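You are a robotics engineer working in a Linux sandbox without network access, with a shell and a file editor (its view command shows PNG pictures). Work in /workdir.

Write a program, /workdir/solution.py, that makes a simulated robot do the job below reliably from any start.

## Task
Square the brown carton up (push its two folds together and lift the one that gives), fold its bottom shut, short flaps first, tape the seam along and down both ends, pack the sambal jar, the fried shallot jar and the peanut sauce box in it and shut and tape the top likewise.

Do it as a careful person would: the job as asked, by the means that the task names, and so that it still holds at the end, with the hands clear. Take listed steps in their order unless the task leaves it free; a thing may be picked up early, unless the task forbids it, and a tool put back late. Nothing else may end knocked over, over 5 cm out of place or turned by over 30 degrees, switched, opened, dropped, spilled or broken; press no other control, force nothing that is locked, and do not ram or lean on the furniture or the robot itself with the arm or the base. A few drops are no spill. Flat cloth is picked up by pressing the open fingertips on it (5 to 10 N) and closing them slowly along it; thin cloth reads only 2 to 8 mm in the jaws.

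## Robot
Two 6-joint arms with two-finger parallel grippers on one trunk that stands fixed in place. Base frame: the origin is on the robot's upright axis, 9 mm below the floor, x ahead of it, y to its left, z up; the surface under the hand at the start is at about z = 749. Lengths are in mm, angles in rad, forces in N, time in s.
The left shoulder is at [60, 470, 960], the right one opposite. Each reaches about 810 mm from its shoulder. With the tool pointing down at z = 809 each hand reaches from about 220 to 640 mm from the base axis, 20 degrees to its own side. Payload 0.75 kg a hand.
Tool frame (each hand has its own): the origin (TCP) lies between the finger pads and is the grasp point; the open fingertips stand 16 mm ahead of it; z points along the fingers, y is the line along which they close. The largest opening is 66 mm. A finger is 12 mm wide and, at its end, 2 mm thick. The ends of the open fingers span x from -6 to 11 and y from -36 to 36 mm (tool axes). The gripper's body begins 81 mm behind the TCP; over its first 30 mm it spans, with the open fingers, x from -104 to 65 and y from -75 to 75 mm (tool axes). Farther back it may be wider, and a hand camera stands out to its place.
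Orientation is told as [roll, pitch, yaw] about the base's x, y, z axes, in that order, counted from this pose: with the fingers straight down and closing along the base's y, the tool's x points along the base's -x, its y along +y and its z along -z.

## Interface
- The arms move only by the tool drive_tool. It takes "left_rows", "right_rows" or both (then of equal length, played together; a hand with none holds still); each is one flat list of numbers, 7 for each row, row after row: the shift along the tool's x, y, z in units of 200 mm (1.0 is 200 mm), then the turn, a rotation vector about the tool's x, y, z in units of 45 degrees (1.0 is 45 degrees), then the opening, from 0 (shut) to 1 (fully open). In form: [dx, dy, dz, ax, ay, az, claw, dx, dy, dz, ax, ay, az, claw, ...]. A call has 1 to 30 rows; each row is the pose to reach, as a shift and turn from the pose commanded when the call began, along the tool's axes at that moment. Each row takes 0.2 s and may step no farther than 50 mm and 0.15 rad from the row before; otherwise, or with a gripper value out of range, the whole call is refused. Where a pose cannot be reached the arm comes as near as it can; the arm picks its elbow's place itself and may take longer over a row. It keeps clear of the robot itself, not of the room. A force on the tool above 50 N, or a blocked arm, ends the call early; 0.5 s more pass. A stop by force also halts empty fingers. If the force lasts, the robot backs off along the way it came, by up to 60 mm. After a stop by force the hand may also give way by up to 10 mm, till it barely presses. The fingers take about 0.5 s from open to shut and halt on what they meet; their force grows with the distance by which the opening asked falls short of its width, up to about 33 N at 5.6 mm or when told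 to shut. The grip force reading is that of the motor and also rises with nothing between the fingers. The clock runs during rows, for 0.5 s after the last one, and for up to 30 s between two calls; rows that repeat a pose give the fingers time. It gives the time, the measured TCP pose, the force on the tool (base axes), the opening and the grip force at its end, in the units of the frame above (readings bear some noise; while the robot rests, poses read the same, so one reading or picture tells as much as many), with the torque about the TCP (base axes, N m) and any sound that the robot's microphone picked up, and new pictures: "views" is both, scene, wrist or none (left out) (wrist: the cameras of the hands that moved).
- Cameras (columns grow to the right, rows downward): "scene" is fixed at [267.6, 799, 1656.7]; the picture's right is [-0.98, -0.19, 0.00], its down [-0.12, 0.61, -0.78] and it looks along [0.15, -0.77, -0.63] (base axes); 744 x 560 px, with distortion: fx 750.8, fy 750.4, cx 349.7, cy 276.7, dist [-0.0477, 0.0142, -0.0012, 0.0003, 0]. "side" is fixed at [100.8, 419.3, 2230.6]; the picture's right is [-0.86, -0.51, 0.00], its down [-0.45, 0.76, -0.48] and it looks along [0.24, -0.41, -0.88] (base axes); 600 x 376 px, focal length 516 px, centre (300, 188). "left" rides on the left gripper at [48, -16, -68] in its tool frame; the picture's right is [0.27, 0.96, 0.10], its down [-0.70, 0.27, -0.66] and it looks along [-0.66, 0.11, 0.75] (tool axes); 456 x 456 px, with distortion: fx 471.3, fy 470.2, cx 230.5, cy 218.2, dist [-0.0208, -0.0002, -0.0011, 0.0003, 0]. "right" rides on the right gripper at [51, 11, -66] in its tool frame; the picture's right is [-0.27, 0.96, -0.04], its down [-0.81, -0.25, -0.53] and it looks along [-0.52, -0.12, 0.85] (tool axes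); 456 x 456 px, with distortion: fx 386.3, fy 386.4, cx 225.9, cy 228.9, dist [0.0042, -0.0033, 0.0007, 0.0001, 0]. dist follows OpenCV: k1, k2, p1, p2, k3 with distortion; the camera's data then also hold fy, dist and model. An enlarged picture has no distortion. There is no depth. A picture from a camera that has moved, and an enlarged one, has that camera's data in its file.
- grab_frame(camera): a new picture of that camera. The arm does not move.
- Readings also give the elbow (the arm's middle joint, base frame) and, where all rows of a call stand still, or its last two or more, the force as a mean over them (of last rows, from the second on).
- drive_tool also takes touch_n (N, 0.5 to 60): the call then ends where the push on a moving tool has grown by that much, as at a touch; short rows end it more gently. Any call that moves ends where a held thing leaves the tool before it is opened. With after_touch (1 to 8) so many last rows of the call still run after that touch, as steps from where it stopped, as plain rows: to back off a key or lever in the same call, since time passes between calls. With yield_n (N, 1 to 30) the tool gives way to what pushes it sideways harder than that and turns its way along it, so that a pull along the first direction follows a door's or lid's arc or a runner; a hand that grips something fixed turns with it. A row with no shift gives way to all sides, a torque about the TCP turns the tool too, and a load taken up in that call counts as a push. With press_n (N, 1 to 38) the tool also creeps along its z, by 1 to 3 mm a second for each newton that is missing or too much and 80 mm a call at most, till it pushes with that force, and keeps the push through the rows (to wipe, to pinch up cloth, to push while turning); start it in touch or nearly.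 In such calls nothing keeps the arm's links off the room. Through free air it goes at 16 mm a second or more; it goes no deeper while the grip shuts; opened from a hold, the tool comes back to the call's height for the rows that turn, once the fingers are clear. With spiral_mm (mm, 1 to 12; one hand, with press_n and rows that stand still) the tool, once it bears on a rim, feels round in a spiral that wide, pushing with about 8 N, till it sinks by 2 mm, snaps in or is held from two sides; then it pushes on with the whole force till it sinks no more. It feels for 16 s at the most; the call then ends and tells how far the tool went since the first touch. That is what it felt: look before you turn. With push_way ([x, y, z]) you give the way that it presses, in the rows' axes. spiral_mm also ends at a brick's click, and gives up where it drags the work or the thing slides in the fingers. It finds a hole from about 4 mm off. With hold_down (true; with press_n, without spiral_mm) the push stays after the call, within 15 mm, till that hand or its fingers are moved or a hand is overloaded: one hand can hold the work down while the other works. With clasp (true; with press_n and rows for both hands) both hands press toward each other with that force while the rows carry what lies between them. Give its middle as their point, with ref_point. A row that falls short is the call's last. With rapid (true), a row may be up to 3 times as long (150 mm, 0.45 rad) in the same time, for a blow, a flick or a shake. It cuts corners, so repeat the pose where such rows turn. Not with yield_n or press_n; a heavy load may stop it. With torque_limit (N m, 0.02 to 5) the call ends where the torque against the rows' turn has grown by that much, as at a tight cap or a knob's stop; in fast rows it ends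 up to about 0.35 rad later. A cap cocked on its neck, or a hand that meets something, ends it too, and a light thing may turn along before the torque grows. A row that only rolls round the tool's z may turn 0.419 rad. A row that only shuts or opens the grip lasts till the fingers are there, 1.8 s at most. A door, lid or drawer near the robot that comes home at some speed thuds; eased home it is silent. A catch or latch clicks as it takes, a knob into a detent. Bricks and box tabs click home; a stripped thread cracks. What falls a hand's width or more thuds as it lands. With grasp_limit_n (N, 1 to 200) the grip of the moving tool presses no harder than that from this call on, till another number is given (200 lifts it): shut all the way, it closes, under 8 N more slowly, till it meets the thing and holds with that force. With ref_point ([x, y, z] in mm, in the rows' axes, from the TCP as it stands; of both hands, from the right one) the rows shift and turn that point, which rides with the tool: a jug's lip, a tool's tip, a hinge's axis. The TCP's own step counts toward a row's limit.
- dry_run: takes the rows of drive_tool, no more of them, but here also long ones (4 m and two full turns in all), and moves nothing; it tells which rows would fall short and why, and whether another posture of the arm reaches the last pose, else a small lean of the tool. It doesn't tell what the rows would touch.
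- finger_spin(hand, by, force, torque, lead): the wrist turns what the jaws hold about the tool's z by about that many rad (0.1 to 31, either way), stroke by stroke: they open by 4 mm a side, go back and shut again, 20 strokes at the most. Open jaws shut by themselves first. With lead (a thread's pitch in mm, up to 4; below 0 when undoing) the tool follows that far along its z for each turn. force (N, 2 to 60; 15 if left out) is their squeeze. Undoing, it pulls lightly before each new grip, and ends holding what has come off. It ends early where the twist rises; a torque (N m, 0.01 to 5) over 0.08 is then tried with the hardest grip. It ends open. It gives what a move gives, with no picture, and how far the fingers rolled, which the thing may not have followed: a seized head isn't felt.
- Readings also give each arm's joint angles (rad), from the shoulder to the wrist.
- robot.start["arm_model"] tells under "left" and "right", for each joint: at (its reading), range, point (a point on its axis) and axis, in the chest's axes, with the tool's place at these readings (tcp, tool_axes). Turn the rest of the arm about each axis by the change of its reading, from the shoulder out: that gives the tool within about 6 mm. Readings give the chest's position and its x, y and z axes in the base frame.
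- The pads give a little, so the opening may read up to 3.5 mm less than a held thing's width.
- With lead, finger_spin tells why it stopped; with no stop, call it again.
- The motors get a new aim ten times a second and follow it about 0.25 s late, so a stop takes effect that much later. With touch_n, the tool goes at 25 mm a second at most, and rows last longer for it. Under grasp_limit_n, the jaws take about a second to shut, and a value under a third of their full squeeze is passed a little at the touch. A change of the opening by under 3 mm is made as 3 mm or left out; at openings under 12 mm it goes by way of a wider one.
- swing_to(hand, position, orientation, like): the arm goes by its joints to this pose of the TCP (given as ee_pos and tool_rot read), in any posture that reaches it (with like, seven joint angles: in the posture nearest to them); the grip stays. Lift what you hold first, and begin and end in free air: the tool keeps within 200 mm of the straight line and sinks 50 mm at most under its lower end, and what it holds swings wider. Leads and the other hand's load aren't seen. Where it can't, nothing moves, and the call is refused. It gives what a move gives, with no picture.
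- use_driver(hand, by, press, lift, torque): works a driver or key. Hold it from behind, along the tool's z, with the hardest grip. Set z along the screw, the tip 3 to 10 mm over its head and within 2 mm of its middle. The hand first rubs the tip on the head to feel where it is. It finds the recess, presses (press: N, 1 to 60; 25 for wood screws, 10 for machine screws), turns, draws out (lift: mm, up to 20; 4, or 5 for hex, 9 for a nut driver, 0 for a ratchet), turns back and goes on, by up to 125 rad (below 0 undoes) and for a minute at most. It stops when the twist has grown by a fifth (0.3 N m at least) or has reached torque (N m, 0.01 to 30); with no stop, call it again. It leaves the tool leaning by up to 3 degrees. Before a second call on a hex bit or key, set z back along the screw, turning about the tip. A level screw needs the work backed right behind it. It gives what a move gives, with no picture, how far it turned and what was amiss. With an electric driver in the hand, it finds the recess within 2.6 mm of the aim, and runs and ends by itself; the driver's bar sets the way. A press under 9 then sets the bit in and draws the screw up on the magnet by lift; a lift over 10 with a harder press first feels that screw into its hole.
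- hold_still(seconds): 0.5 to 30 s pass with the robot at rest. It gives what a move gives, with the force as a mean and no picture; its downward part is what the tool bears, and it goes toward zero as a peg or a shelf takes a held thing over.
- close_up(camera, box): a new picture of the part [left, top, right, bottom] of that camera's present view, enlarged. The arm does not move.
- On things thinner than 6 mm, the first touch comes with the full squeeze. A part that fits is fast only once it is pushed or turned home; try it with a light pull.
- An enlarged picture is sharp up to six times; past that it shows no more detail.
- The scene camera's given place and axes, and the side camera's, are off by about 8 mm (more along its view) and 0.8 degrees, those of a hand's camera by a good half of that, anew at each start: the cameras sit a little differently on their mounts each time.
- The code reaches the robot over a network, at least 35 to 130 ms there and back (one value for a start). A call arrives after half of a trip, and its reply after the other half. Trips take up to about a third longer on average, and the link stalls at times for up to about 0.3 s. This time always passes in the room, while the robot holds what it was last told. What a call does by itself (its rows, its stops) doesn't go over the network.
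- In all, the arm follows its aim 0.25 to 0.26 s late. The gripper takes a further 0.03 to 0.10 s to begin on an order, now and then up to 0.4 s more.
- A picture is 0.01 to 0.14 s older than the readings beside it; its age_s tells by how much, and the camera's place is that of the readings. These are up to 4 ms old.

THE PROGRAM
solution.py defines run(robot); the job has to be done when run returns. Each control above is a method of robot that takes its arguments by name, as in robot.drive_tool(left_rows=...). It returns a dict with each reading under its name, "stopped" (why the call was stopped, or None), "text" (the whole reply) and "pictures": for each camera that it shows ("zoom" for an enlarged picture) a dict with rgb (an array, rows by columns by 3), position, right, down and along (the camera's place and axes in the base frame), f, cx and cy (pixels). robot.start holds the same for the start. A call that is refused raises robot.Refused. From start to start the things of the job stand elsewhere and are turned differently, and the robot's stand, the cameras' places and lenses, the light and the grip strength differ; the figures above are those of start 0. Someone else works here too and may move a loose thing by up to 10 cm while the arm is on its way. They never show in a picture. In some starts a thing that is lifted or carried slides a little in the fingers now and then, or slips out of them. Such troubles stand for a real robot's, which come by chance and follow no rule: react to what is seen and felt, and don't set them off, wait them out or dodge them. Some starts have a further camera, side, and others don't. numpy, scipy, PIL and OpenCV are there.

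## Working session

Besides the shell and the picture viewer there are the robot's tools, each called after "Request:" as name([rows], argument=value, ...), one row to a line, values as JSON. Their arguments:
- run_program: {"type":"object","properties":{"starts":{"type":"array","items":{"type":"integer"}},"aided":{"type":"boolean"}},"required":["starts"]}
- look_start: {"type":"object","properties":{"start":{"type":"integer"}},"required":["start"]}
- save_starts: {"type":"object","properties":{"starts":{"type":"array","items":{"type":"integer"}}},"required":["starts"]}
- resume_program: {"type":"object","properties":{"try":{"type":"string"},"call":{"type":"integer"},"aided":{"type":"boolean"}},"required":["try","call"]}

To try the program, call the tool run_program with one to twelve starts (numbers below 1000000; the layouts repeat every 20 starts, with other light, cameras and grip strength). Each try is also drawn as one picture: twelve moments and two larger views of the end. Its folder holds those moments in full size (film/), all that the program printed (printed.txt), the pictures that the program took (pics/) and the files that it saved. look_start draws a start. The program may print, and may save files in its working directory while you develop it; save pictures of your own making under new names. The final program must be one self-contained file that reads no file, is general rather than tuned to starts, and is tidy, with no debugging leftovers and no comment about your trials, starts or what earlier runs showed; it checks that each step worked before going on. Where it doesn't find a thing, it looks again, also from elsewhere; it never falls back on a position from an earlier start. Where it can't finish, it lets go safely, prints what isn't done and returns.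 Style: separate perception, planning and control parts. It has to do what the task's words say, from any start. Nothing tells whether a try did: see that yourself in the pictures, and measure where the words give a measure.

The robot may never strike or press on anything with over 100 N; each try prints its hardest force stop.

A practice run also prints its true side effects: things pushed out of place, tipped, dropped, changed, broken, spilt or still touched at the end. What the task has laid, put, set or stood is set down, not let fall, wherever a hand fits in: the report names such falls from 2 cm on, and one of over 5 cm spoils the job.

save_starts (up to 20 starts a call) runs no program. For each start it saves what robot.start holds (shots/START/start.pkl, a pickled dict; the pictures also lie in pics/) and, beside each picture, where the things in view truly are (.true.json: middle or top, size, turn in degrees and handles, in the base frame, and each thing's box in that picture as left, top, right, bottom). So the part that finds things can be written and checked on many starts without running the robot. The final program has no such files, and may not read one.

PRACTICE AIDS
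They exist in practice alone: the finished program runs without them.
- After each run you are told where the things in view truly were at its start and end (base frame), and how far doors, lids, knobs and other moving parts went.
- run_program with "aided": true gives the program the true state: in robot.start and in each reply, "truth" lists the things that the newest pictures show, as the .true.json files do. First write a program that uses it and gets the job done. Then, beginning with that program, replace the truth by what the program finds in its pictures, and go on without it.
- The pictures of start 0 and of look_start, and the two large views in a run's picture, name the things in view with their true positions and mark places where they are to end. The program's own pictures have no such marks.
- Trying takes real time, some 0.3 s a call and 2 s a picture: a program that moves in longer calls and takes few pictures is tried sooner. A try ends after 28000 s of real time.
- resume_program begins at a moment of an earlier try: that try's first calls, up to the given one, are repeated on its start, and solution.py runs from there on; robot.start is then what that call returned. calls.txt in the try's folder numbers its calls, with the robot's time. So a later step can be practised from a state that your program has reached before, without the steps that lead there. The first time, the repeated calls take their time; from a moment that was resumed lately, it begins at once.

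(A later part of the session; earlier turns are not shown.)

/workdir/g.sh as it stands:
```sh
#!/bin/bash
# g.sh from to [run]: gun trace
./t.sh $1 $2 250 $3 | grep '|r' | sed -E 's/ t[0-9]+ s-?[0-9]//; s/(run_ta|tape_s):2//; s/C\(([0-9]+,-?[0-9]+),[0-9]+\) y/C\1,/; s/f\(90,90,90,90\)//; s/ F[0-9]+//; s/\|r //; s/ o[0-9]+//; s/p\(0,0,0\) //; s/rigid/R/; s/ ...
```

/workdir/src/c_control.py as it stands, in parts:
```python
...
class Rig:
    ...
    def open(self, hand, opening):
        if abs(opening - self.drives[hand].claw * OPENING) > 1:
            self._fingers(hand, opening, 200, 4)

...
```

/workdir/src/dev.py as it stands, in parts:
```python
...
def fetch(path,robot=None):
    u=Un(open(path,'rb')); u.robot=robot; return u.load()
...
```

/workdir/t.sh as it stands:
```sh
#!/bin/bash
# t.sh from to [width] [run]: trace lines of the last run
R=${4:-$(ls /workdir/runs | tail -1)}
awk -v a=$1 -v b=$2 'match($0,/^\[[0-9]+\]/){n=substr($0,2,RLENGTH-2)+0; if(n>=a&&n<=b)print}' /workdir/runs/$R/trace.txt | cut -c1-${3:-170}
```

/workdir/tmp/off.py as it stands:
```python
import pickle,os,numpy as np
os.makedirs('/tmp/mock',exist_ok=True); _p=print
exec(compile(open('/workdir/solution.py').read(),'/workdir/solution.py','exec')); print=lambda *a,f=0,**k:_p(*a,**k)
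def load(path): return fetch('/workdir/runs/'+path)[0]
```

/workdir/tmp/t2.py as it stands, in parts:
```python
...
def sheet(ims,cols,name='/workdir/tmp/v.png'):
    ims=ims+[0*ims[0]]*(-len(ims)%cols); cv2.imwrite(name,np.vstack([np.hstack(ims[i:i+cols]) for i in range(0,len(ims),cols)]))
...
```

Request:
run_program(starts=[21,22,63,45,48,49,30,54,35,76,4,31], aided=true)

```text
start 21: the program ran to its end; ended at 1355 s after 684 calls; force stops 0; side effects: none; picture: runs/071_start21/film.png
truly, at the start (base frame, mm): brown carton middle [431.0, -157.0, 732.0], turned -104.0 degrees; sambal jar middle [399.0, 157.0, 767.0], turned -88.0 degrees; brown carton inside top [390.0, -147.0, 804.0], turned -104.0 degrees; fried shallot jar middle [419.0, 230.0, 767.0], turned -68.0 degrees; peanut sauce box middle [544.0, 101.0, 750.0], turned 100.0 degrees; brown carton left bottom flap middle [361.0, -109.0, 738.0], turned to 0.0 degrees (shut 90.0, open 0.0); brown carton front bottom flap middle [350.0, -137.0, 732.0], turned to 0.0 degrees (shut 90.0, open 0.0); brown carton back bottom flap middle [317.0, -273.0, 741.0], turned to 0.0 degrees (shut 90.0, open 0.0); brown carton left wall middle [438.0, -128.0, 738.0], turned to 2.0 degrees (shut 90.0, open 0.0); brown carton right bottom flap middle [314.0, -304.0, 735.0], turned to -0.0 degrees (shut 90.0, open 0.0); brown carton back wall middle [398.0, -293.0, 741.0], turned to 178.0 degrees (shut 90.0, open 0.0); brown carton right wall middle [391.0, -322.0, 735.0], turned to 2.0 degrees (shut 90.0, open 0.0); brown carton left top flap middle [516.0, -146.0, 738.0], turned to 0.0 degrees (shut 90.0, open 0.0); brown carton front top flap middle [513.0, -177.0, 732.0], turned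 to 0.0 degrees (shut 90.0, open 0.0); brown carton back top flap middle [480.0, -313.0, 741.0], turned to 0.0 degrees (shut 90.0, open 0.0); brown carton right top flap middle [469.0, -341.0, 735.0], turned to -0.0 degrees (shut 90.0, open 0.0)
truly, at the end (base frame, mm): brown carton middle [477.0, -26.0, 780.0], turned -64.0 degrees; sambal jar middle [428.0, -131.0, 774.0], turned -109.0 degrees; brown carton inside top [412.0, -57.0, 738.0], turned -64.0 degrees; fried shallot jar middle [370.0, -7.0, 774.0], turned 111.0 degrees; peanut sauce box middle [403.0, -63.0, 754.0], turned 26.0 degrees; red tape gun middle [546.0, -540.0, 759.0], turned 59.0 degrees
truly, parts that move: brown carton left bottom flap turns from 90 (shut) to 0 (open) degrees: 0 at the start, 0 to 99 on the way, 89.7 at the end; brown carton front bottom flap turns from 90 (shut) to 0 (open) degrees: 0 at the start, 0 to 90.3 on the way, 90 at the end; brown carton back bottom flap turns from 90 (shut) to 0 (open) degrees: 0 at the start, 0 to 90.3 on the way, 90 at the end; brown carton left wall turns from 90 (shut) to 0 (open) degrees: 2 at the start, 2 to 135 on the way, 89.8 at the end; brown carton right bottom flap turns from 90 (shut) to 0 (open) degrees: -0 at the start, -0 to 98.9 on the way, 89.7 at the end; brown carton back wall turns from 90 (shut) to 0 (open) degrees: 178 at the start, 45 to 178 on the way, 90.2 at the end; brown carton right wall turns from 90 (shut) to 0 (open) degrees: 2 at the start, 2 to 135 on the way, 89.8 at the end; brown carton left top flap turns from 90 (shut) to 0 (open) degrees: 0 at the start, 0 to 98.8 on the way, 89.9 at the end

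start 22: the program ran to its end; ended at 1329 s after 693 calls; force stops 0; side effects: none; picture: runs/071_start22/film.png
truly, at the start (base frame, mm): brown carton middle [350.0, -175.0, 737.0], turned -85.0 degrees; sambal jar middle [372.0, 133.0, 772.0], turned -78.0 degrees; brown carton inside top [309.0, -178.0, 809.0], turned -85.0 degrees; fried shallot jar middle [344.0, 40.0, 772.0], turned -111.0 degrees; peanut sauce box middle [462.0, 79.0, 755.0], turned 114.0 degrees; brown carton back wall middle [362.0, -314.0, 746.0], turned to 178.0 degrees (shut 90.0, open 0.0); brown carton back bottom flap middle [278.0, -321.0, 746.0], turned to 0.0 degrees (shut 90.0, open 0.0); brown carton left wall middle [348.0, -145.0, 744.0], turned to 2.0 degrees (shut 90.0, open 0.0); brown carton front bottom flap middle [267.0, -182.0, 737.0], turned to 0.0 degrees (shut 90.0, open 0.0); brown carton left bottom flap middle [268.0, -151.0, 744.0], turned to 0.0 degrees (shut 90.0, open 0.0); brown carton back top flap middle [445.0, -308.0, 746.0], turned to 0.0 degrees (shut 90.0, open 0.0); brown carton front top flap middle [434.0, -168.0, 737.0], turned to 0.0 degrees (shut 90.0, open 0.0); brown carton left top flap middle [428.0, -139.0, 744.0], turned to 0.0 degrees (shut 90.0, open 0.0)
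truly, at the end (base frame, mm): brown carton middle [471.0, -30.0, 785.0], turned -64.0 degrees; sambal jar middle [423.0, -130.0, 780.0], turned -154.0 degrees; brown carton inside top [406.0, -61.0, 743.0], turned -64.0 degrees; fried shallot jar middle [363.0, -6.0, 780.0], turned 61.0 degrees; peanut sauce box middle [394.0, -66.0, 758.0], turned 26.0 degrees; red tape gun middle [340.0, -579.0, 765.0], turned 24.0 degrees
truly, parts that move: brown carton back wall turns from 90 (shut) to 0 (open) degrees: 178 at the start, 45 to 178 on the way, 90.2 at the end; brown carton back bottom flap turns from 90 (shut) to 0 (open) degrees: 0 at the start, 0 to 90.3 on the way, 90 at the end; brown carton left wall turns from 90 (shut) to 0 (open) degrees: 2 at the start, 2 to 135 on the way, 89.8 at the end; brown carton front bottom flap turns from 90 (shut) to 0 (open) degrees: 0 at the start, 0 to 90.4 on the way, 90 at the end; brown carton left bottom flap turns from 90 (shut) to 0 (open) degrees: 0 at the start, 0 to 99.2 on the way, 89.7 at the end; brown carton back top flap turns from 90 (shut) to 0 (open) degrees: 0 at the start, -102.3 to 90.3 on the way, 90.2 at the end; brown carton front top flap turns from 90 (shut) to 0 (open) degrees: 0 at the start, -2.1 to 90.3 on the way, 90.2 at the end; brown carton left top flap turns from 90 (shut) to 0 (open) degrees: 0 at the start, 0 to 99.3 on the way, 89.9 at the end

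start 63: the program ran to its end; ended at 1386 s after 715 calls; force stops 0; side effects: none; picture: runs/071_start63/film.png
truly, at the start (base frame, mm): brown carton middle [388.0, 18.0, 748.0], turned -61.0 degrees; sambal jar middle [327.0, 201.0, 783.0], turned -98.0 degrees; brown carton inside top [351.0, -2.0, 819.0], turned -61.0 degrees; fried shallot jar middle [276.0, 249.0, 783.0], turned -99.0 degrees; peanut sauce box middle [472.0, 241.0, 766.0], turned 111.0 degrees; brown carton left bottom flap middle [303.0, 6.0, 754.0], turned to 0.0 degrees (shut 90.0, open 0.0); brown carton left wall middle [373.0, 44.0, 754.0], turned to 2.0 degrees (shut 90.0, open 0.0); brown carton front bottom flap middle [314.0, -23.0, 748.0], turned to 0.0 degrees (shut 90.0, open 0.0); brown carton left top flap middle [443.0, 83.0, 754.0], turned to 0.0 degrees (shut 90.0, open 0.0); brown carton back bottom flap middle [382.0, -145.0, 757.0], turned to 0.0 degrees (shut 90.0, open 0.0); brown carton back wall middle [455.0, -105.0, 757.0], turned to 178.0 degrees (shut 90.0, open 0.0); brown carton front top flap middle [461.0, 58.0, 748.0], turned to 0.0 degrees (shut 90.0, open 0.0); brown carton right bottom flap middle [400.0, -170.0, 750.0], turned to -0.0 degrees (shut 90.0, open 0.0); brown carton right wall middle [470.0, -131.0, 750.0], turned to 2.0 degrees (shut 90.0, open 0.0); brown carton back top flap middle [529.0, -64.0, 757.0], turned to 0.0 degrees (shut 90.0, open 0.0); brown carton right top flap middle [540.0, -93.0, 750.0], turned to -0.0 degrees (shut 90.0, open 0.0)
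truly, at the end (base frame, mm): brown carton middle [489.0, 12.0, 796.0], turned -88.0 degrees; sambal jar middle [402.0, -60.0, 790.0], turned 158.0 degrees; brown carton inside top [417.0, 10.0, 754.0], turned -88.0 degrees; fried shallot jar middle [397.0, 73.0, 790.0], turned 38.0 degrees; peanut sauce box middle [405.0, 7.0, 770.0], turned 2.0 degrees; checked tea towel middle [552.0, 524.0, 769.0], its own corners [[517.0, 593.0, 747.0], [632.0, 598.0, 747.0], [559.0, 464.0, 747.0], [419.0, 485.0, 747.0]], 21% lying open
truly, parts that move: brown carton left bottom flap turns from 90 (shut) to 0 (open) degrees: 0 at the start, 0 to 98.7 on the way, 89.7 at the end; brown carton left wall turns from 90 (shut) to 0 (open) degrees: 2 at the start, 2 to 135 on the way, 89.8 at the end; brown carton front bottom flap turns from 90 (shut) to 0 (open) degrees: 0 at the start, 0 to 90.3 on the way, 90 at the end; brown carton left top flap turns from 90 (shut) to 0 (open) degrees: 0 at the start, -0.2 to 98.9 on the way, 89.9 at the end; brown carton back bottom flap turns from 90 (shut) to 0 (open) degrees: 0 at the start, 0 to 90.3 on the way, 90 at the end; brown carton back wall turns from 90 (shut) to 0 (open) degrees: 178 at the start, 45 to 178 on the way, 90.2 at the end; brown carton front top flap turns from 90 (shut) to 0 (open) degrees: 0 at the start, -0.9 to 90.3 on the way, 90.3 at the end; brown carton right bottom flap turns from 90 (shut) to 0 (open) degrees: -0 at the start, -0 to 98.5 on the way, 89.7 at the end

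start 45: the program ran to its end; ended at 1449 s after 761 calls; force stops 0; side effects: none; picture: runs/071_start45/film.png
truly, at the start (base frame, mm): brown carton middle [361.0, -191.0, 734.0], turned -95.0 degrees; sambal jar middle [304.0, 53.0, 767.0], turned -99.0 degrees; brown carton inside top [319.0, -188.0, 806.0], turned -95.0 degrees; fried shallot jar middle [327.0, 185.0, 767.0], turned -88.0 degrees; peanut sauce box middle [487.0, 70.0, 753.0], turned 48.0 degrees; brown carton left wall middle [364.0, -161.0, 740.0], turned to 2.0 degrees (shut 90.0, open 0.0); brown carton back wall middle [349.0, -331.0, 743.0], turned to 178.0 degrees (shut 90.0, open 0.0); brown carton left bottom flap middle [284.0, -154.0, 740.0], turned to 0.0 degrees (shut 90.0, open 0.0); brown carton front bottom flap middle [278.0, -184.0, 734.0], turned to 0.0 degrees (shut 90.0, open 0.0); brown carton back bottom flap middle [266.0, -324.0, 743.0], turned to 0.0 degrees (shut 90.0, open 0.0); brown carton left top flap middle [443.0, -168.0, 740.0], turned to 0.0 degrees (shut 90.0, open 0.0); brown carton front top flap middle [445.0, -198.0, 734.0], turned to 0.0 degrees (shut 90.0, open 0.0); brown carton back top flap middle [433.0, -338.0, 743.0], turned to 0.0 degrees (shut 90.0, open 0.0); red tape gun middle [317.0, -561.0, 761.0], turned 31.0 degrees; carton leaflet middle [686.0, -357.0, 865.0], turned -112.0 degrees
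truly, at the end (base frame, mm): brown carton middle [491.0, 16.0, 782.0], turned -88.0 degrees; sambal jar middle [406.0, -56.0, 774.0], turned 173.0 degrees; brown carton inside top [420.0, 13.0, 740.0], turned -88.0 degrees; fried shallot jar middle [400.0, 82.0, 774.0], turned 51.0 degrees; peanut sauce box middle [405.0, 13.0, 757.0], turned -177.0 degrees; red tape gun middle [317.0, -560.0, 761.0], turned 31.0 degrees
truly, parts that move: brown carton left wall turns from 90 (shut) to 0 (open) degrees: 2 at the start, 2 to 135 on the way, 89.8 at the end; brown carton back wall turns from 90 (shut) to 0 (open) degrees: 178 at the start, 45 to 178 on the way, 90.2 at the end; brown carton left bottom flap turns from 90 (shut) to 0 (open) degrees: 0 at the start, 0 to 99.2 on the way, 89.7 at the end; brown carton front bottom flap turns from 90 (shut) to 0 (open) degrees: 0 at the start, 0 to 90.3 on the way, 90 at the end; brown carton back bottom flap turns from 90 (shut) to 0 (open) degrees: 0 at the start, 0 to 90.3 on the way, 90 at the end; brown carton left top flap turns from 90 (shut) to 0 (open) degrees: 0 at the start, -0.5 to 99.2 on the way, 89.9 at the end; brown carton front top flap turns from 90 (shut) to 0 (open) degrees: 0 at the start, -0.8 to 90.3 on the way, 90.2 at the end; brown carton back top flap turns from 90 (shut) to 0 (open) degrees: 0 at the start, -103.7 to 90.4 on the way, 90.2 at the end

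start 48: the program ran to its end; ended at 1385 s after 693 calls; force stops 0; side effects: none; picture: runs/071_start48/film.png
truly, at the start (base frame, mm): sambal jar middle [392.0, -70.0, 784.0], turned -83.0 degrees; brown carton inside top [351.0, -312.0, 821.0], turned -87.0 degrees; fried shallot jar middle [473.0, 34.0, 784.0], turned -104.0 degrees; peanut sauce box middle [548.0, -51.0, 768.0], turned -120.0 degrees; brown carton back wall middle [400.0, -450.0, 759.0], turned to 178.0 degrees (shut 90.0, open 0.0); brown carton right wall middle [401.0, -480.0, 752.0], turned to 2.0 degrees (shut 90.0, open 0.0); brown carton back bottom flap middle [316.0, -454.0, 759.0], turned to 0.0 degrees (shut 90.0, open 0.0); brown carton back top flap middle [483.0, -446.0, 759.0], turned to 0.0 degrees (shut 90.0, open 0.0); brown carton right bottom flap middle [321.0, -484.0, 752.0], turned to -0.0 degrees (shut 90.0, open 0.0); brown carton right top flap middle [481.0, -476.0, 752.0], turned to -0.0 degrees (shut 90.0, open 0.0); brown carton left wall middle [391.0, -280.0, 756.0], turned to 2.0 degrees (shut 90.0, open 0.0); brown carton left bottom flap middle [312.0, -284.0, 756.0], turned to 0.0 degrees (shut 90.0, open 0.0); brown carton left top flap middle [471.0, -276.0, 756.0], turned to 0.0 degrees (shut 90.0, open 0.0); red tape gun middle [438.0, -643.0, 777.0], turned 12.0 degrees; brown carton front bottom flap middle [309.0, -314.0, 750.0], turned to 0.0 degrees (shut 90.0, open 0.0); brown carton front top flap middle [477.0, -306.0, 750.0], turned to 0.0 degrees (shut 90.0, open 0.0)
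truly, at the end (base frame, mm): brown carton middle [472.0, -22.0, 798.0], turned -64.0 degrees; sambal jar middle [423.0, -121.0, 792.0], turned -90.0 degrees; fried shallot jar middle [365.0, -4.0, 792.0], turned 55.0 degrees; peanut sauce box middle [400.0, -60.0, 771.0], turned 26.0 degrees; red tape gun middle [442.0, -643.0, 777.0], turned 10.0 degrees
truly, parts that move: brown carton back wall turns from 90 (shut) to 0 (open) degrees: 178 at the start, 45 to 178 on the way, 90.2 at the end; brown carton right wall turns from 90 (shut) to 0 (open) degrees: 2 at the start, 2 to 135 on the way, 89.8 at the end; brown carton back bottom flap turns from 90 (shut) to 0 (open) degrees: 0 at the start, 0 to 90.3 on the way, 90 at the end; brown carton back top flap turns from 90 (shut) to 0 (open) degrees: 0 at the start, -105.9 to 90.4 on the way, 90.2 at the end; brown carton right bottom flap turns from 90 (shut) to 0 (open) degrees: -0 at the start, -0 to 99.3 on the way, 89.7 at the end; brown carton right top flap turns from 90 (shut) to 0 (open) degrees: -0 at the start, -0 to 99.4 on the way, 89.9 at the end; brown carton left wall turns from 90 (shut) to 0 (open) degrees: 2 at the start, 2 to 135 on the way, 89.8 at the end; brown carton left bottom flap turns from 90 (shut) to 0 (open) degrees: 0 at the start, 0 to 98.5 on the way, 89.7 at the end

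start 49: the program ran to its end; ended at 367 s after 197 calls; force stops 0; side effects: none; picture: runs/071_start49/film.png
truly, at the start (base frame, mm): brown carton middle [458.0, -267.0, 742.0], turned -107.0 degrees; sambal jar middle [460.0, -77.0, 779.0], turned -101.0 degrees; brown carton inside top [418.0, -255.0, 814.0], turned -107.0 degrees; fried shallot jar middle [497.0, 16.0, 779.0], turned -116.0 degrees; peanut sauce box middle [620.0, -63.0, 759.0], turned -11.0 degrees; brown carton back bottom flap middle [337.0, -377.0, 751.0], turned to 0.0 degrees (shut 90.0, open 0.0); brown carton front bottom flap middle [378.0, -243.0, 742.0], turned to 0.0 degrees (shut 90.0, open 0.0); brown carton back wall middle [417.0, -401.0, 751.0], turned to 178.0 degrees (shut 90.0, open 0.0); brown carton left bottom flap middle [391.0, -215.0, 748.0], turned to 0.0 degrees (shut 90.0, open 0.0); brown carton left wall middle [467.0, -238.0, 748.0], turned to 2.0 degrees (shut 90.0, open 0.0); brown carton back top flap middle [498.0, -426.0, 751.0], turned to 0.0 degrees (shut 90.0, open 0.0); brown carton front top flap middle [538.0, -292.0, 742.0], turned to 0.0 degrees (shut 90.0, open 0.0); brown carton left top flap middle [543.0, -262.0, 748.0], turned to 0.0 degrees (shut 90.0, open 0.0)
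truly, at the end (base frame, mm): brown carton middle [458.0, -267.0, 742.0], turned -107.0 degrees; sambal jar middle [577.0, 189.0, 779.0], turned -105.0 degrees; brown carton inside top [418.0, -255.0, 814.0], turned -107.0 degrees; fried shallot jar middle [554.0, 262.0, 779.0], turned -92.0 degrees; peanut sauce box middle [632.0, -44.0, 759.0], turned -12.0 degrees; red tape gun middle [444.0, -707.0, 769.0], turned 54.0 degrees; brown carton right top flap middle [485.0, -453.0, 744.0], turned to -0.0 degrees (shut 90.0, open 0.0); brown carton right wall middle [408.0, -430.0, 744.0], turned to 2.0 degrees (shut 90.0, open 0.0)
truly, parts that move: brown carton back bottom flap turns from 90 (shut) to 0 (open) degrees: 0 at the start, 0 to 0 on the way, 0 at the end; brown carton front bottom flap turns from 90 (shut) to 0 (open) degrees: 0 at the start, 0 to 0 on the way, 0 at the end; brown carton back wall turns from 90 (shut) to 0 (open) degrees: 178 at the start, 178 to 178 on the way, 178 at the end; brown carton left bottom flap turns from 90 (shut) to 0 (open) degrees: 0 at the start, 0 to 0 on the way, 0 at the end; brown carton left wall turns from 90 (shut) to 0 (open) degrees: 2 at the start, 2 to 2 on the way, 2 at the end; brown carton back top flap turns from 90 (shut) to 0 (open) degrees: 0 at the start, 0 to 0 on the way, 0 at the end; brown carton front top flap turns from 90 (shut) to 0 (open) degrees: 0 at the start, 0 to 0 on the way, 0 at the end; brown carton left top flap turns from 90 (shut) to 0 (open) degrees: 0 at the start, 0 to 0 on the way, 0 at the end

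start 30: the program ran to its end; ended at 1351 s after 686 calls; force stops 0; side effects: none; picture: runs/071_start30/film.png
truly, at the start (base frame, mm): brown carton middle [448.0, -195.0, 740.0], turned -82.0 degrees; sambal jar middle [406.0, -7.0, 775.0], turned -87.0 degrees; brown carton inside top [407.0, -200.0, 812.0], turned -82.0 degrees; fried shallot jar middle [386.0, 179.0, 775.0], turned -113.0 degrees; peanut sauce box middle [515.0, 17.0, 757.0], turned 171.0 degrees; brown carton left bottom flap middle [365.0, -176.0, 746.0], turned to 0.0 degrees (shut 90.0, open 0.0); brown carton left wall middle [444.0, -165.0, 746.0], turned to 2.0 degrees (shut 90.0, open 0.0); brown carton front bottom flap middle [365.0, -206.0, 740.0], turned to 0.0 degrees (shut 90.0, open 0.0); brown carton left top flap middle [524.0, -154.0, 746.0], turned to 0.0 degrees (shut 90.0, open 0.0); brown carton back bottom flap middle [384.0, -345.0, 749.0], turned to 0.0 degrees (shut 90.0, open 0.0); brown carton front top flap middle [531.0, -183.0, 740.0], turned to 0.0 degrees (shut 90.0, open 0.0); brown carton back wall middle [467.0, -333.0, 749.0], turned to 178.0 degrees (shut 90.0, open 0.0); brown carton back top flap middle [550.0, -322.0, 749.0], turned to 0.0 degrees (shut 90.0, open 0.0)
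truly, at the end (base frame, mm): brown carton middle [476.0, -27.0, 788.0], turned -64.0 degrees; sambal jar middle [428.0, -133.0, 783.0], turned -127.0 degrees; brown carton inside top [412.0, -59.0, 746.0], turned -64.0 degrees; fried shallot jar middle [370.0, -9.0, 782.0], turned 45.0 degrees; peanut sauce box middle [403.0, -65.0, 760.0], turned -153.0 degrees; red tape gun middle [475.0, -602.0, 767.0], turned 5.0 degrees
truly, parts that move: brown carton left bottom flap turns from 90 (shut) to 0 (open) degrees: 0 at the start, 0 to 98.8 on the way, 89.7 at the end; brown carton left wall turns from 90 (shut) to 0 (open) degrees: 2 at the start, 2 to 135 on the way, 89.8 at the end; brown carton front bottom flap turns from 90 (shut) to 0 (open) degrees: 0 at the start, 0 to 90.4 on the way, 90 at the end; brown carton left top flap turns from 90 (shut) to 0 (open) degrees: 0 at the start, 0 to 98.7 on the way, 89.9 at the end; brown carton back bottom flap turns from 90 (shut) to 0 (open) degrees: 0 at the start, 0 to 90.3 on the way, 90 at the end; brown carton front top flap turns from 90 (shut) to 0 (open) degrees: 0 at the start, -3.8 to 90.3 on the way, 90.3 at the end; brown carton back wall turns from 90 (shut) to 0 (open) degrees: 178 at the start, 45 to 178 on the way, 90.2 at the end; brown carton back top flap turns from 90 (shut) to 0 (open) degrees: 0 at the start, -102.9 to 90.4 on the way, 90.3 at the end

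start 54: the program ran to its end; ended at 1607 s after 832 calls; force stops 0; side effects: none; picture: runs/071_start54/film.png
truly, at the start (base frame, mm): sambal jar middle [391.0, 184.0, 779.0], turned -125.0 degrees; brown carton inside top [393.0, -198.0, 816.0], turned 3.0 degrees; fried shallot jar middle [335.0, 94.0, 779.0], turned -96.0 degrees; peanut sauce box middle [435.0, 120.0, 764.0], turned -151.0 degrees; brown carton left bottom flap middle [365.0, -237.0, 751.0], turned to 0.0 degrees (shut 90.0, open 0.0); brown carton left wall middle [360.0, -157.0, 751.0], turned to 2.0 degrees (shut 90.0, open 0.0); brown carton front bottom flap middle [395.0, -239.0, 745.0], turned to 0.0 degrees (shut 90.0, open 0.0); brown carton left top flap middle [356.0, -77.0, 751.0], turned to 0.0 degrees (shut 90.0, open 0.0); brown carton front top flap middle [386.0, -72.0, 745.0], turned to 0.0 degrees (shut 90.0, open 0.0); brown carton back bottom flap middle [535.0, -231.0, 753.0], turned to 0.0 degrees (shut 90.0, open 0.0); brown carton back wall middle [530.0, -148.0, 753.0], turned to 178.0 degrees (shut 90.0, open 0.0); brown carton back top flap middle [525.0, -64.0, 753.0], turned to 0.0 degrees (shut 90.0, open 0.0); brown carton right top flap middle [556.0, -66.0, 747.0], turned to -0.0 degrees (shut 90.0, open 0.0); checked tea towel middle [637.0, 365.0, 765.0], its own corners [[617.0, 439.0, 744.0], [731.0, 420.0, 744.0], [632.0, 304.0, 744.0], [498.0, 353.0, 744.0]], 21% lying open; red tape gun middle [365.0, -541.0, 772.0], turned 52.0 degrees; carton leaflet middle [760.0, -222.0, 875.0], turned -104.0 degrees
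truly, at the end (base frame, mm): brown carton middle [493.0, 14.0, 793.0], turned -88.0 degrees; sambal jar middle [405.0, -61.0, 786.0], turned 129.0 degrees; brown carton inside top [421.0, 12.0, 751.0], turned -88.0 degrees; fried shallot jar middle [402.0, 77.0, 786.0], turned 49.0 degrees; peanut sauce box middle [407.0, 10.0, 767.0], turned 3.0 degrees; red tape gun middle [364.0, -542.0, 772.0], turned 52.0 degrees
truly, parts that move: brown carton left bottom flap turns from 90 (shut) to 0 (open) degrees: 0 at the start, 0 to 99.1 on the way, 89.7 at the end; brown carton left wall turns from 90 (shut) to 0 (open) degrees: 2 at the start, 2 to 135 on the way, 89.9 at the end; brown carton front bottom flap turns from 90 (shut) to 0 (open) degrees: 0 at the start, 0 to 90.4 on the way, 90 at the end; brown carton left top flap turns from 90 (shut) to 0 (open) degrees: 0 at the start, 0 to 98.7 on the way, 89.9 at the end; brown carton front top flap turns from 90 (shut) to 0 (open) degrees: 0 at the start, -1.5 to 90.3 on the way, 90.2 at the end; brown carton back bottom flap turns from 90 (shut) to 0 (open) degrees: 0 at the start, 0 to 90.3 on the way, 90 at the end; brown carton back wall turns from 90 (shut) to 0 (open) degrees: 178 at the start, 45 to 178 on the way, 90.1 at the end; brown carton back top flap turns from 90 (shut) to 0 (open) degrees: 0 at the start, -105.4 to 90.4 on the way, 90.2 at the end

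start 35: the program ran to its end; ended at 1378 s after 687 calls; force stops 0; side effects: none; picture: runs/071_start35/film.png
truly, at the start (base frame, mm): brown carton middle [422.0, -139.0, 743.0], turned -111.0 degrees; sambal jar middle [359.0, 69.0, 779.0], turned -94.0 degrees; brown carton inside top [383.0, -124.0, 815.0], turned -111.0 degrees; fried shallot jar middle [355.0, 146.0, 779.0], turned -79.0 degrees; peanut sauce box middle [479.0, 29.0, 761.0], turned -70.0 degrees; brown carton back wall middle [372.0, -269.0, 752.0], turned to 178.0 degrees (shut 90.0, open 0.0); brown carton back top flap middle [451.0, -299.0, 752.0], turned to 0.0 degrees (shut 90.0, open 0.0); brown carton back bottom flap middle [294.0, -239.0, 752.0], turned to 0.0 degrees (shut 90.0, open 0.0); brown carton right bottom flap middle [287.0, -269.0, 746.0], turned to -0.0 degrees (shut 90.0, open 0.0); brown carton left bottom flap middle [358.0, -82.0, 750.0], turned to 0.0 degrees (shut 90.0, open 0.0); brown carton front top flap middle [501.0, -169.0, 743.0], turned to 0.0 degrees (shut 90.0, open 0.0); brown carton left wall middle [433.0, -110.0, 750.0], turned to 2.0 degrees (shut 90.0, open 0.0); brown carton left top flap middle [508.0, -139.0, 750.0], turned to 0.0 degrees (shut 90.0, open 0.0); brown carton front bottom flap middle [344.0, -109.0, 743.0], turned to 0.0 degrees (shut 90.0, open 0.0); red tape gun middle [407.0, -567.0, 771.0], turned 2.0 degrees; carton leaflet middle [781.0, -236.0, 874.0], turned -91.0 degrees
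truly, at the end (base frame, mm): brown carton middle [478.0, -27.0, 792.0], turned -64.0 degrees; sambal jar middle [428.0, -126.0, 786.0], turned -163.0 degrees; brown carton inside top [414.0, -58.0, 749.0], turned -64.0 degrees; fried shallot jar middle [369.0, -4.0, 786.0], turned 89.0 degrees; peanut sauce box middle [402.0, -62.0, 764.0], turned -153.0 degrees; red tape gun middle [412.0, -566.0, 771.0], turned 1.0 degrees
truly, parts that move: brown carton back wall turns from 90 (shut) to 0 (open) degrees: 178 at the start, 45 to 178 on the way, 90.1 at the end; brown carton back top flap turns from 90 (shut) to 0 (open) degrees: 0 at the start, -104 to 90.4 on the way, 90.2 at the end; brown carton back bottom flap turns from 90 (shut) to 0 (open) degrees: 0 at the start, 0 to 90.3 on the way, 90 at the end; brown carton right bottom flap turns from 90 (shut) to 0 (open) degrees: -0 at the start, -0 to 98.9 on the way, 89.7 at the end; brown carton left bottom flap turns from 90 (shut) to 0 (open) degrees: 0 at the start, 0 to 99.2 on the way, 89.7 at the end; brown carton front top flap turns from 90 (shut) to 0 (open) degrees: 0 at the start, -2.4 to 90.3 on the way, 90.3 at the end; brown carton left wall turns from 90 (shut) to 0 (open) degrees: 2 at the start, 2 to 135 on the way, 89.9 at the end; brown carton left top flap turns from 90 (shut) to 0 (open) degrees: 0 at the start, 0 to 99.1 on the way, 89.9 at the end

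start 76: the program ran to its end; ended at 1388 s after 686 calls; force stops 0; side effects: none; picture: runs/071_start76/film.png
truly, at the start (base frame, mm): sambal jar middle [294.0, 131.0, 771.0], turned -112.0 degrees; brown carton inside top [294.0, -66.0, 806.0], turned -73.0 degrees; fried shallot jar middle [309.0, 214.0, 771.0], turned -96.0 degrees; peanut sauce box middle [433.0, 152.0, 754.0], turned 26.0 degrees; brown carton back wall middle [375.0, -188.0, 743.0], turned to 178.0 degrees (shut 90.0, open 0.0); brown carton back bottom flap middle [295.0, -212.0, 743.0], turned to 0.0 degrees (shut 90.0, open 0.0); brown carton left wall middle [326.0, -25.0, 741.0], turned to 2.0 degrees (shut 90.0, open 0.0); brown carton front bottom flap middle [254.0, -78.0, 735.0], turned to 0.0 degrees (shut 90.0, open 0.0); brown carton left bottom flap middle [249.0, -48.0, 741.0], turned to 0.0 degrees (shut 90.0, open 0.0); brown carton right wall middle [384.0, -217.0, 737.0], turned to 2.0 degrees (shut 90.0, open 0.0); brown carton back top flap middle [455.0, -163.0, 743.0], turned to 0.0 degrees (shut 90.0, open 0.0); brown carton right bottom flap middle [308.0, -240.0, 737.0], turned to -0.0 degrees (shut 90.0, open 0.0); brown carton front top flap middle [415.0, -29.0, 735.0], turned to 0.0 degrees (shut 90.0, open 0.0); brown carton left top flap middle [402.0, -2.0, 741.0], turned to 0.0 degrees (shut 90.0, open 0.0); brown carton right top flap middle [460.0, -193.0, 737.0], turned to -0.0 degrees (shut 90.0, open 0.0); checked tea towel middle [606.0, 404.0, 755.0], its own corners [[579.0, 476.0, 734.0], [694.0, 469.0, 734.0], [607.0, 343.0, 734.0], [470.0, 379.0, 734.0]], 21% lying open
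truly, at the end (base frame, mm): brown carton middle [472.0, -19.0, 783.0], turned -63.0 degrees; sambal jar middle [426.0, -124.0, 779.0], turned -90.0 degrees; brown carton inside top [408.0, -52.0, 741.0], turned -63.0 degrees; fried shallot jar middle [365.0, -2.0, 779.0], turned 52.0 degrees; peanut sauce box middle [397.0, -59.0, 758.0], turned -153.0 degrees; red tape gun middle [453.0, -563.0, 762.0], turned 32.0 degrees
truly, parts that move: brown carton back wall turns from 90 (shut) to 0 (open) degrees: 178 at the start, 45 to 178 on the way, 90.2 at the end; brown carton back bottom flap turns from 90 (shut) to 0 (open) degrees: 0 at the start, 0 to 90.3 on the way, 90 at the end; brown carton left wall turns from 90 (shut) to 0 (open) degrees: 2 at the start, 2 to 135 on the way, 89.8 at the end; brown carton front bottom flap turns from 90 (shut) to 0 (open) degrees: 0 at the start, 0 to 90.3 on the way, 90 at the end; brown carton left bottom flap turns from 90 (shut) to 0 (open) degrees: 0 at the start, 0 to 99.4 on the way, 89.7 at the end; brown carton right wall turns from 90 (shut) to 0 (open) degrees: 2 at the start, 2 to 135 on the way, 89.8 at the end; brown carton back top flap turns from 90 (shut) to 0 (open) degrees: 0 at the start, -103.6 to 90.4 on the way, 90.2 at the end; brown carton right bottom flap turns from 90 (shut) to 0 (open) degrees: -0 at the start, -0 to 98.7 on the way, 89.7 at the end

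start 4: the program ran to its end; ended at 1343 s after 694 calls; force stops 0; side effects: none; picture: runs/071_start4/film.png
truly, at the start (base frame, mm): brown carton middle [438.0, -217.0, 751.0], turned -86.0 degrees; sambal jar middle [454.0, 25.0, 786.0], turned -90.0 degrees; brown carton inside top [396.0, -219.0, 823.0], turned -86.0 degrees; fried shallot jar middle [457.0, 158.0, 786.0], turned -119.0 degrees; peanut sauce box middle [579.0, 29.0, 769.0], turned 149.0 degrees; brown carton back wall middle [447.0, -356.0, 760.0], turned to 178.0 degrees (shut 90.0, open 0.0); brown carton back bottom flap middle [363.0, -361.0, 760.0], turned to 0.0 degrees (shut 90.0, open 0.0); brown carton back top flap middle [531.0, -351.0, 760.0], turned to 0.0 degrees (shut 90.0, open 0.0); brown carton front bottom flap middle [355.0, -222.0, 751.0], turned to 0.0 degrees (shut 90.0, open 0.0); brown carton left wall middle [437.0, -187.0, 757.0], turned to 2.0 degrees (shut 90.0, open 0.0); brown carton left bottom flap middle [357.0, -191.0, 757.0], turned to 0.0 degrees (shut 90.0, open 0.0); brown carton front top flap middle [522.0, -211.0, 751.0], turned to 0.0 degrees (shut 90.0, open 0.0); brown carton left top flap middle [516.0, -182.0, 757.0], turned to 0.0 degrees (shut 90.0, open 0.0); red tape gun middle [456.0, -635.0, 778.0], turned -25.0 degrees; carton leaflet middle [786.0, -236.0, 882.0], turned -117.0 degrees
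truly, at the end (base frame, mm): brown carton middle [473.0, -24.0, 799.0], turned -64.0 degrees; sambal jar middle [425.0, -127.0, 793.0], turned -105.0 degrees; brown carton inside top [409.0, -56.0, 757.0], turned -64.0 degrees; fried shallot jar middle [364.0, -6.0, 793.0], turned 35.0 degrees; peanut sauce box middle [397.0, -63.0, 772.0], turned 26.0 degrees; red tape gun middle [466.0, -638.0, 778.0], turned -25.0 degrees
truly, parts that move: brown carton back wall turns from 90 (shut) to 0 (open) degrees: 178 at the start, 45 to 178 on the way, 90.3 at the end; brown carton back bottom flap turns from 90 (shut) to 0 (open) degrees: 0 at the start, 0 to 90.3 on the way, 90 at the end; brown carton back top flap turns from 90 (shut) to 0 (open) degrees: 0 at the start, -104.2 to 90.4 on the way, 90.2 at the end; brown carton front bottom flap turns from 90 (shut) to 0 (open) degrees: 0 at the start, 0 to 90.4 on the way, 90 at the end; brown carton left wall turns from 90 (shut) to 0 (open) degrees: 2 at the start, 2 to 135 on the way, 89.7 at the end; brown carton left bottom flap turns from 90 (shut) to 0 (open) degrees: 0 at the start, 0 to 99 on the way, 89.7 at the end; brown carton front top flap turns from 90 (shut) to 0 (open) degrees: 0 at the start, -2.5 to 90.3 on the way, 90.3 at the end; brown carton left top flap turns from 90 (shut) to 0 (open) degrees: 0 at the start, 0 to 98.7 on the way, 89.9 at the end

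start 31: the program ran to its end; ended at 1340 s after 664 calls; force stops 0; side effects: none; picture: runs/071_start31/film.png
truly, at the start (base frame, mm): brown carton middle [401.0, -71.0, 749.0], turned -68.0 degrees; sambal jar middle [391.0, 219.0, 785.0], turned -80.0 degrees; brown carton inside top [362.0, -87.0, 821.0], turned -68.0 degrees; fried shallot jar middle [372.0, 146.0, 785.0], turned -81.0 degrees; peanut sauce box middle [507.0, 186.0, 768.0], turned 49.0 degrees; brown carton left bottom flap middle [316.0, -73.0, 756.0], turned to 0.0 degrees (shut 90.0, open 0.0); brown carton front bottom flap middle [324.0, -102.0, 749.0], turned to 0.0 degrees (shut 90.0, open 0.0); brown carton left wall middle [390.0, -43.0, 756.0], turned to 2.0 degrees (shut 90.0, open 0.0); brown carton back bottom flap middle [376.0, -232.0, 758.0], turned to 0.0 degrees (shut 90.0, open 0.0); brown carton left top flap middle [464.0, -13.0, 756.0], turned to 0.0 degrees (shut 90.0, open 0.0); brown carton back wall middle [453.0, -201.0, 758.0], turned to 178.0 degrees (shut 90.0, open 0.0); brown carton front top flap middle [479.0, -40.0, 749.0], turned to 0.0 degrees (shut 90.0, open 0.0); brown carton back top flap middle [531.0, -170.0, 758.0], turned to 0.0 degrees (shut 90.0, open 0.0)
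truly, at the end (base frame, mm): brown carton middle [476.0, -28.0, 797.0], turned -64.0 degrees; sambal jar middle [425.0, -130.0, 792.0], turned -106.0 degrees; brown carton inside top [411.0, -60.0, 755.0], turned -64.0 degrees; fried shallot jar middle [368.0, -8.0, 792.0], turned 83.0 degrees; peanut sauce box middle [397.0, -69.0, 772.0], turned -154.0 degrees; red tape gun middle [533.0, -505.0, 777.0], turned -3.0 degrees
truly, parts that move: brown carton left bottom flap turns from 90 (shut) to 0 (open) degrees: 0 at the start, 0 to 98.9 on the way, 89.7 at the end; brown carton front bottom flap turns from 90 (shut) to 0 (open) degrees: 0 at the start, 0 to 90.4 on the way, 90 at the end; brown carton left wall turns from 90 (shut) to 0 (open) degrees: 2 at the start, 2 to 135 on the way, 89.8 at the end; brown carton back bottom flap turns from 90 (shut) to 0 (open) degrees: 0 at the start, 0 to 90.3 on the way, 90 at the end; brown carton left top flap turns from 90 (shut) to 0 (open) degrees: 0 at the start, 0 to 98.9 on the way, 89.9 at the end; brown carton back wall turns from 90 (shut) to 0 (open) degrees: 178 at the start, 45 to 178 on the way, 90.2 at the end; brown carton front top flap turns from 90 (shut) to 0 (open) degrees: 0 at the start, -2.6 to 90.3 on the way, 90.3 at the end; brown carton back top flap turns from 90 (shut) to 0 (open) degrees: 0 at the start, -104.4 to 90.4 on the way, 90.2 at the end
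```

```bash
cd /workdir; cat > lq.sh <<'E'
#!/bin/bash
# lq.sh n [width]: troubles and tape lines of the last n runs
for R in $(ls /workdir/runs | tail -$1); do echo "== $R $(grep -oE 'rips [0-9]+ snaps [0-9]+' /workdir/runs/$R/log.txt | tr '\n' ' ') $(tail -1 /workdir/runs/$R/log.txt | cut -c1-24)"; grep -E "^ +@|^Trying|FAILED|!!" /workdir/runs/$R/log.txt | grep -v "heard: snap'" | cut -c1-${2:-200}; done
E
chmod +x lq.sh; ./lq.sh 12
```

```text
== 071_start21 rips 15 snaps 1 rips 17 snaps 2  682-684 stand_clear 7s  
  !! 661 ['heard: snap, rip']
== 071_start22 rips 16 snaps 1 rips 16 snaps 1  691-693 stand_clear 9s  
== 071_start30 rips 16 snaps 1 rips 17 snaps 3  684-686 stand_clear 6s  
  !! 624 ['heard: snap, rip']
  !! 654 ['heard: rip, snap, rip']
== 071_start31 rips 16 snaps 1 rips 16 snaps 2  662-664 stand_clear 9s  
  !! 638 ['heard: snap, rip']
== 071_start35 rips 16 snaps 1 rips 17 snaps 1  685-687 stand_clear 10s 
== 071_start4 rips 16 snaps 1 rips 17 snaps 2  692-694 stand_clear 8s  
  !! 669 ['heard: rip, snap, rip']
== 071_start45 rips 16 snaps 1 rips 18 snaps 2  759-761 stand_clear 4s  
  !! 691 ['heard: rip, snap, rip']
  !! 693 ['heard: rip, snap']
== 071_start48 rips 16 snaps 1 rips 16 snaps 1  691-693 stand_clear 10s 
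== 071_start49  61-195 set the goods asi
  @101 [('bring_nearer', 2772), ('carry', 2342), ('require', 32)] C(458,-267,814) y-107 t90 s88 f(0,0,0,0)
Trying to set the goods aside: the fingers missed the peanut sauce box
  @127 [('bring_nearer', 2770), ('require', 32)] C(458,-267,814) y-107 t90 s88 f(0,0,0,0)
Trying to set the goods aside: neither hand reaches the peanut sauce box
  @150 [('bring_nearer', 2770), ('require', 32)] C(458,-267,814) y-107 t90 s88 f(0,0,0,0)
Trying to set the goods aside: neither hand reaches the peanut sauce box
  @173 [('bring_nearer', 2770), ('require', 32)] C(458,-267,814) y-107 t90 s88 f(0,0,0,0)
Trying to set the goods aside: neither hand reaches the peanut sauce box
61-195 set the goods aside FAILED Trouble('4 tries to set the goods aside failed') [('require', 32)] C(458,-267,814) y-107 t90 s88 f(0,0,0,0)
== 071_start54 rips 15 snaps 1 rips 16 snaps 2  830-832 stand_clear 4s  
  !! 760 ['heard: snap, rip']
== 071_start63 rips 16 snaps 1 rips 16 snaps 1  713-715 stand_clear 4s  
== 071_start76 rips 19 snaps 1 rips 16 snaps 1  684-686 stand_clear 9s  
  @66 [('carry', 2337), ('check_good', 2259), ('_confirm', 2255)] C(334,-54,807) y-73 t90 s88 f(0,0,0,0)
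Trying to set the goods aside: the fried shallot jar is not where it was
  !! 360 ['heard: rip, snap']
```

```bash
cd /workdir; for r in 21 30 31 4 45 54 22 35 48; do n=$(grep -E "^[0-9]+-[0-9]+ tape" runs/071_start$r/log.txt | tail -1 | cut -d- -f1); echo -n "$r: "; ./g.sh $n 9999 071_start$r | grep -E "p\(-?[2-4]," | sed -E 's/.*T\((-?[0-9]+),(-?[0-9]+),(-?[0-9]+)\) tw\([-0-9,]+\) ?/\3/; s/, //g; s/rip/r/g; s/snap/S/g' | tr '\n' ' '; echo; done; ./t.sh 94 102 200 071_start49 | sed -E 's/ C\(.*f\([0-9,]+\)//'; grep -E "box|near" runs/071_start49/see.txt | head -5; cat > tmp/k3.py <<'E'
exec(open('/workdir/tmp/t2.py').read())
d=fetch(glob.glob('/workdir/runs/071_start63/see*fixtures.pkl')[0])
sheet([cv2.resize(v.rgb[...,::-1],(456,456)) for v in d['views'][2:9]],4)
E
python3 tmp/k3.py
```

```text
21: 4 4r 24r 33r 27 24r 4r -7Sr -6 -5S 
30: 0r 18Sr 30r 33r 12r -2rSr -1 0S 
31: 4r 23r 35r 30 30r 5r -2Sr -2 -1S 
4: 6r 24r 36r 36 33r 10r -2rSr -2 0S 
45: 7 7 9r 26r 34r 23 21 16r -8rSr -9r -10rS 
54: 7r 26r 38r 32 31 25r 6r -3Sr -7 -6S 
22: 8r 25r 39r 40r 15r 2r 3 3S 
35: 8r 26r 39r 41r 22r 9r 10r 11S 
48: 5r 23r 35r 36r 16r 3r 3 4S 
[94] carry:2336 |r e(3,0,7) p(0,0,0) o66 
[95] carry:2336 |r e(2,3,7) p(0,0,0) o66 
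[96] carry:2336 |r e(2,3,7) p(0,0,0) o66 
[97] carry:2336 |r e(2,3,7) p(0,0,0) o65 
[98] carry:2336 |r e(1,3,6) p(0,0,0) o65 
[100] carry:2339 |r e(9,6,37) p(0,0,0) o66 
[101] carry:2340 |r e(12,1,24) p(0,0,0) o0 
[102] back_o:2318 |l e(0,0,1) p(0,0,0) o57 |r e(12,1,24) p(0,0,0) o0 tw0 F18 
  [61] find_box cillllrrr ndar 0.90 ['(-2,1)'] 1s
  [64] find_near l Good 0.76 ['(-2,0)'] 0s
  [78] find_near l Good 0.81 ['(1,-3)'] 0s
  [99] find_near r Good 0.86 ['(-1,0)'] 0s
  [118] find_box li ndar 0.93 ['(-3,1)'] 0s
```

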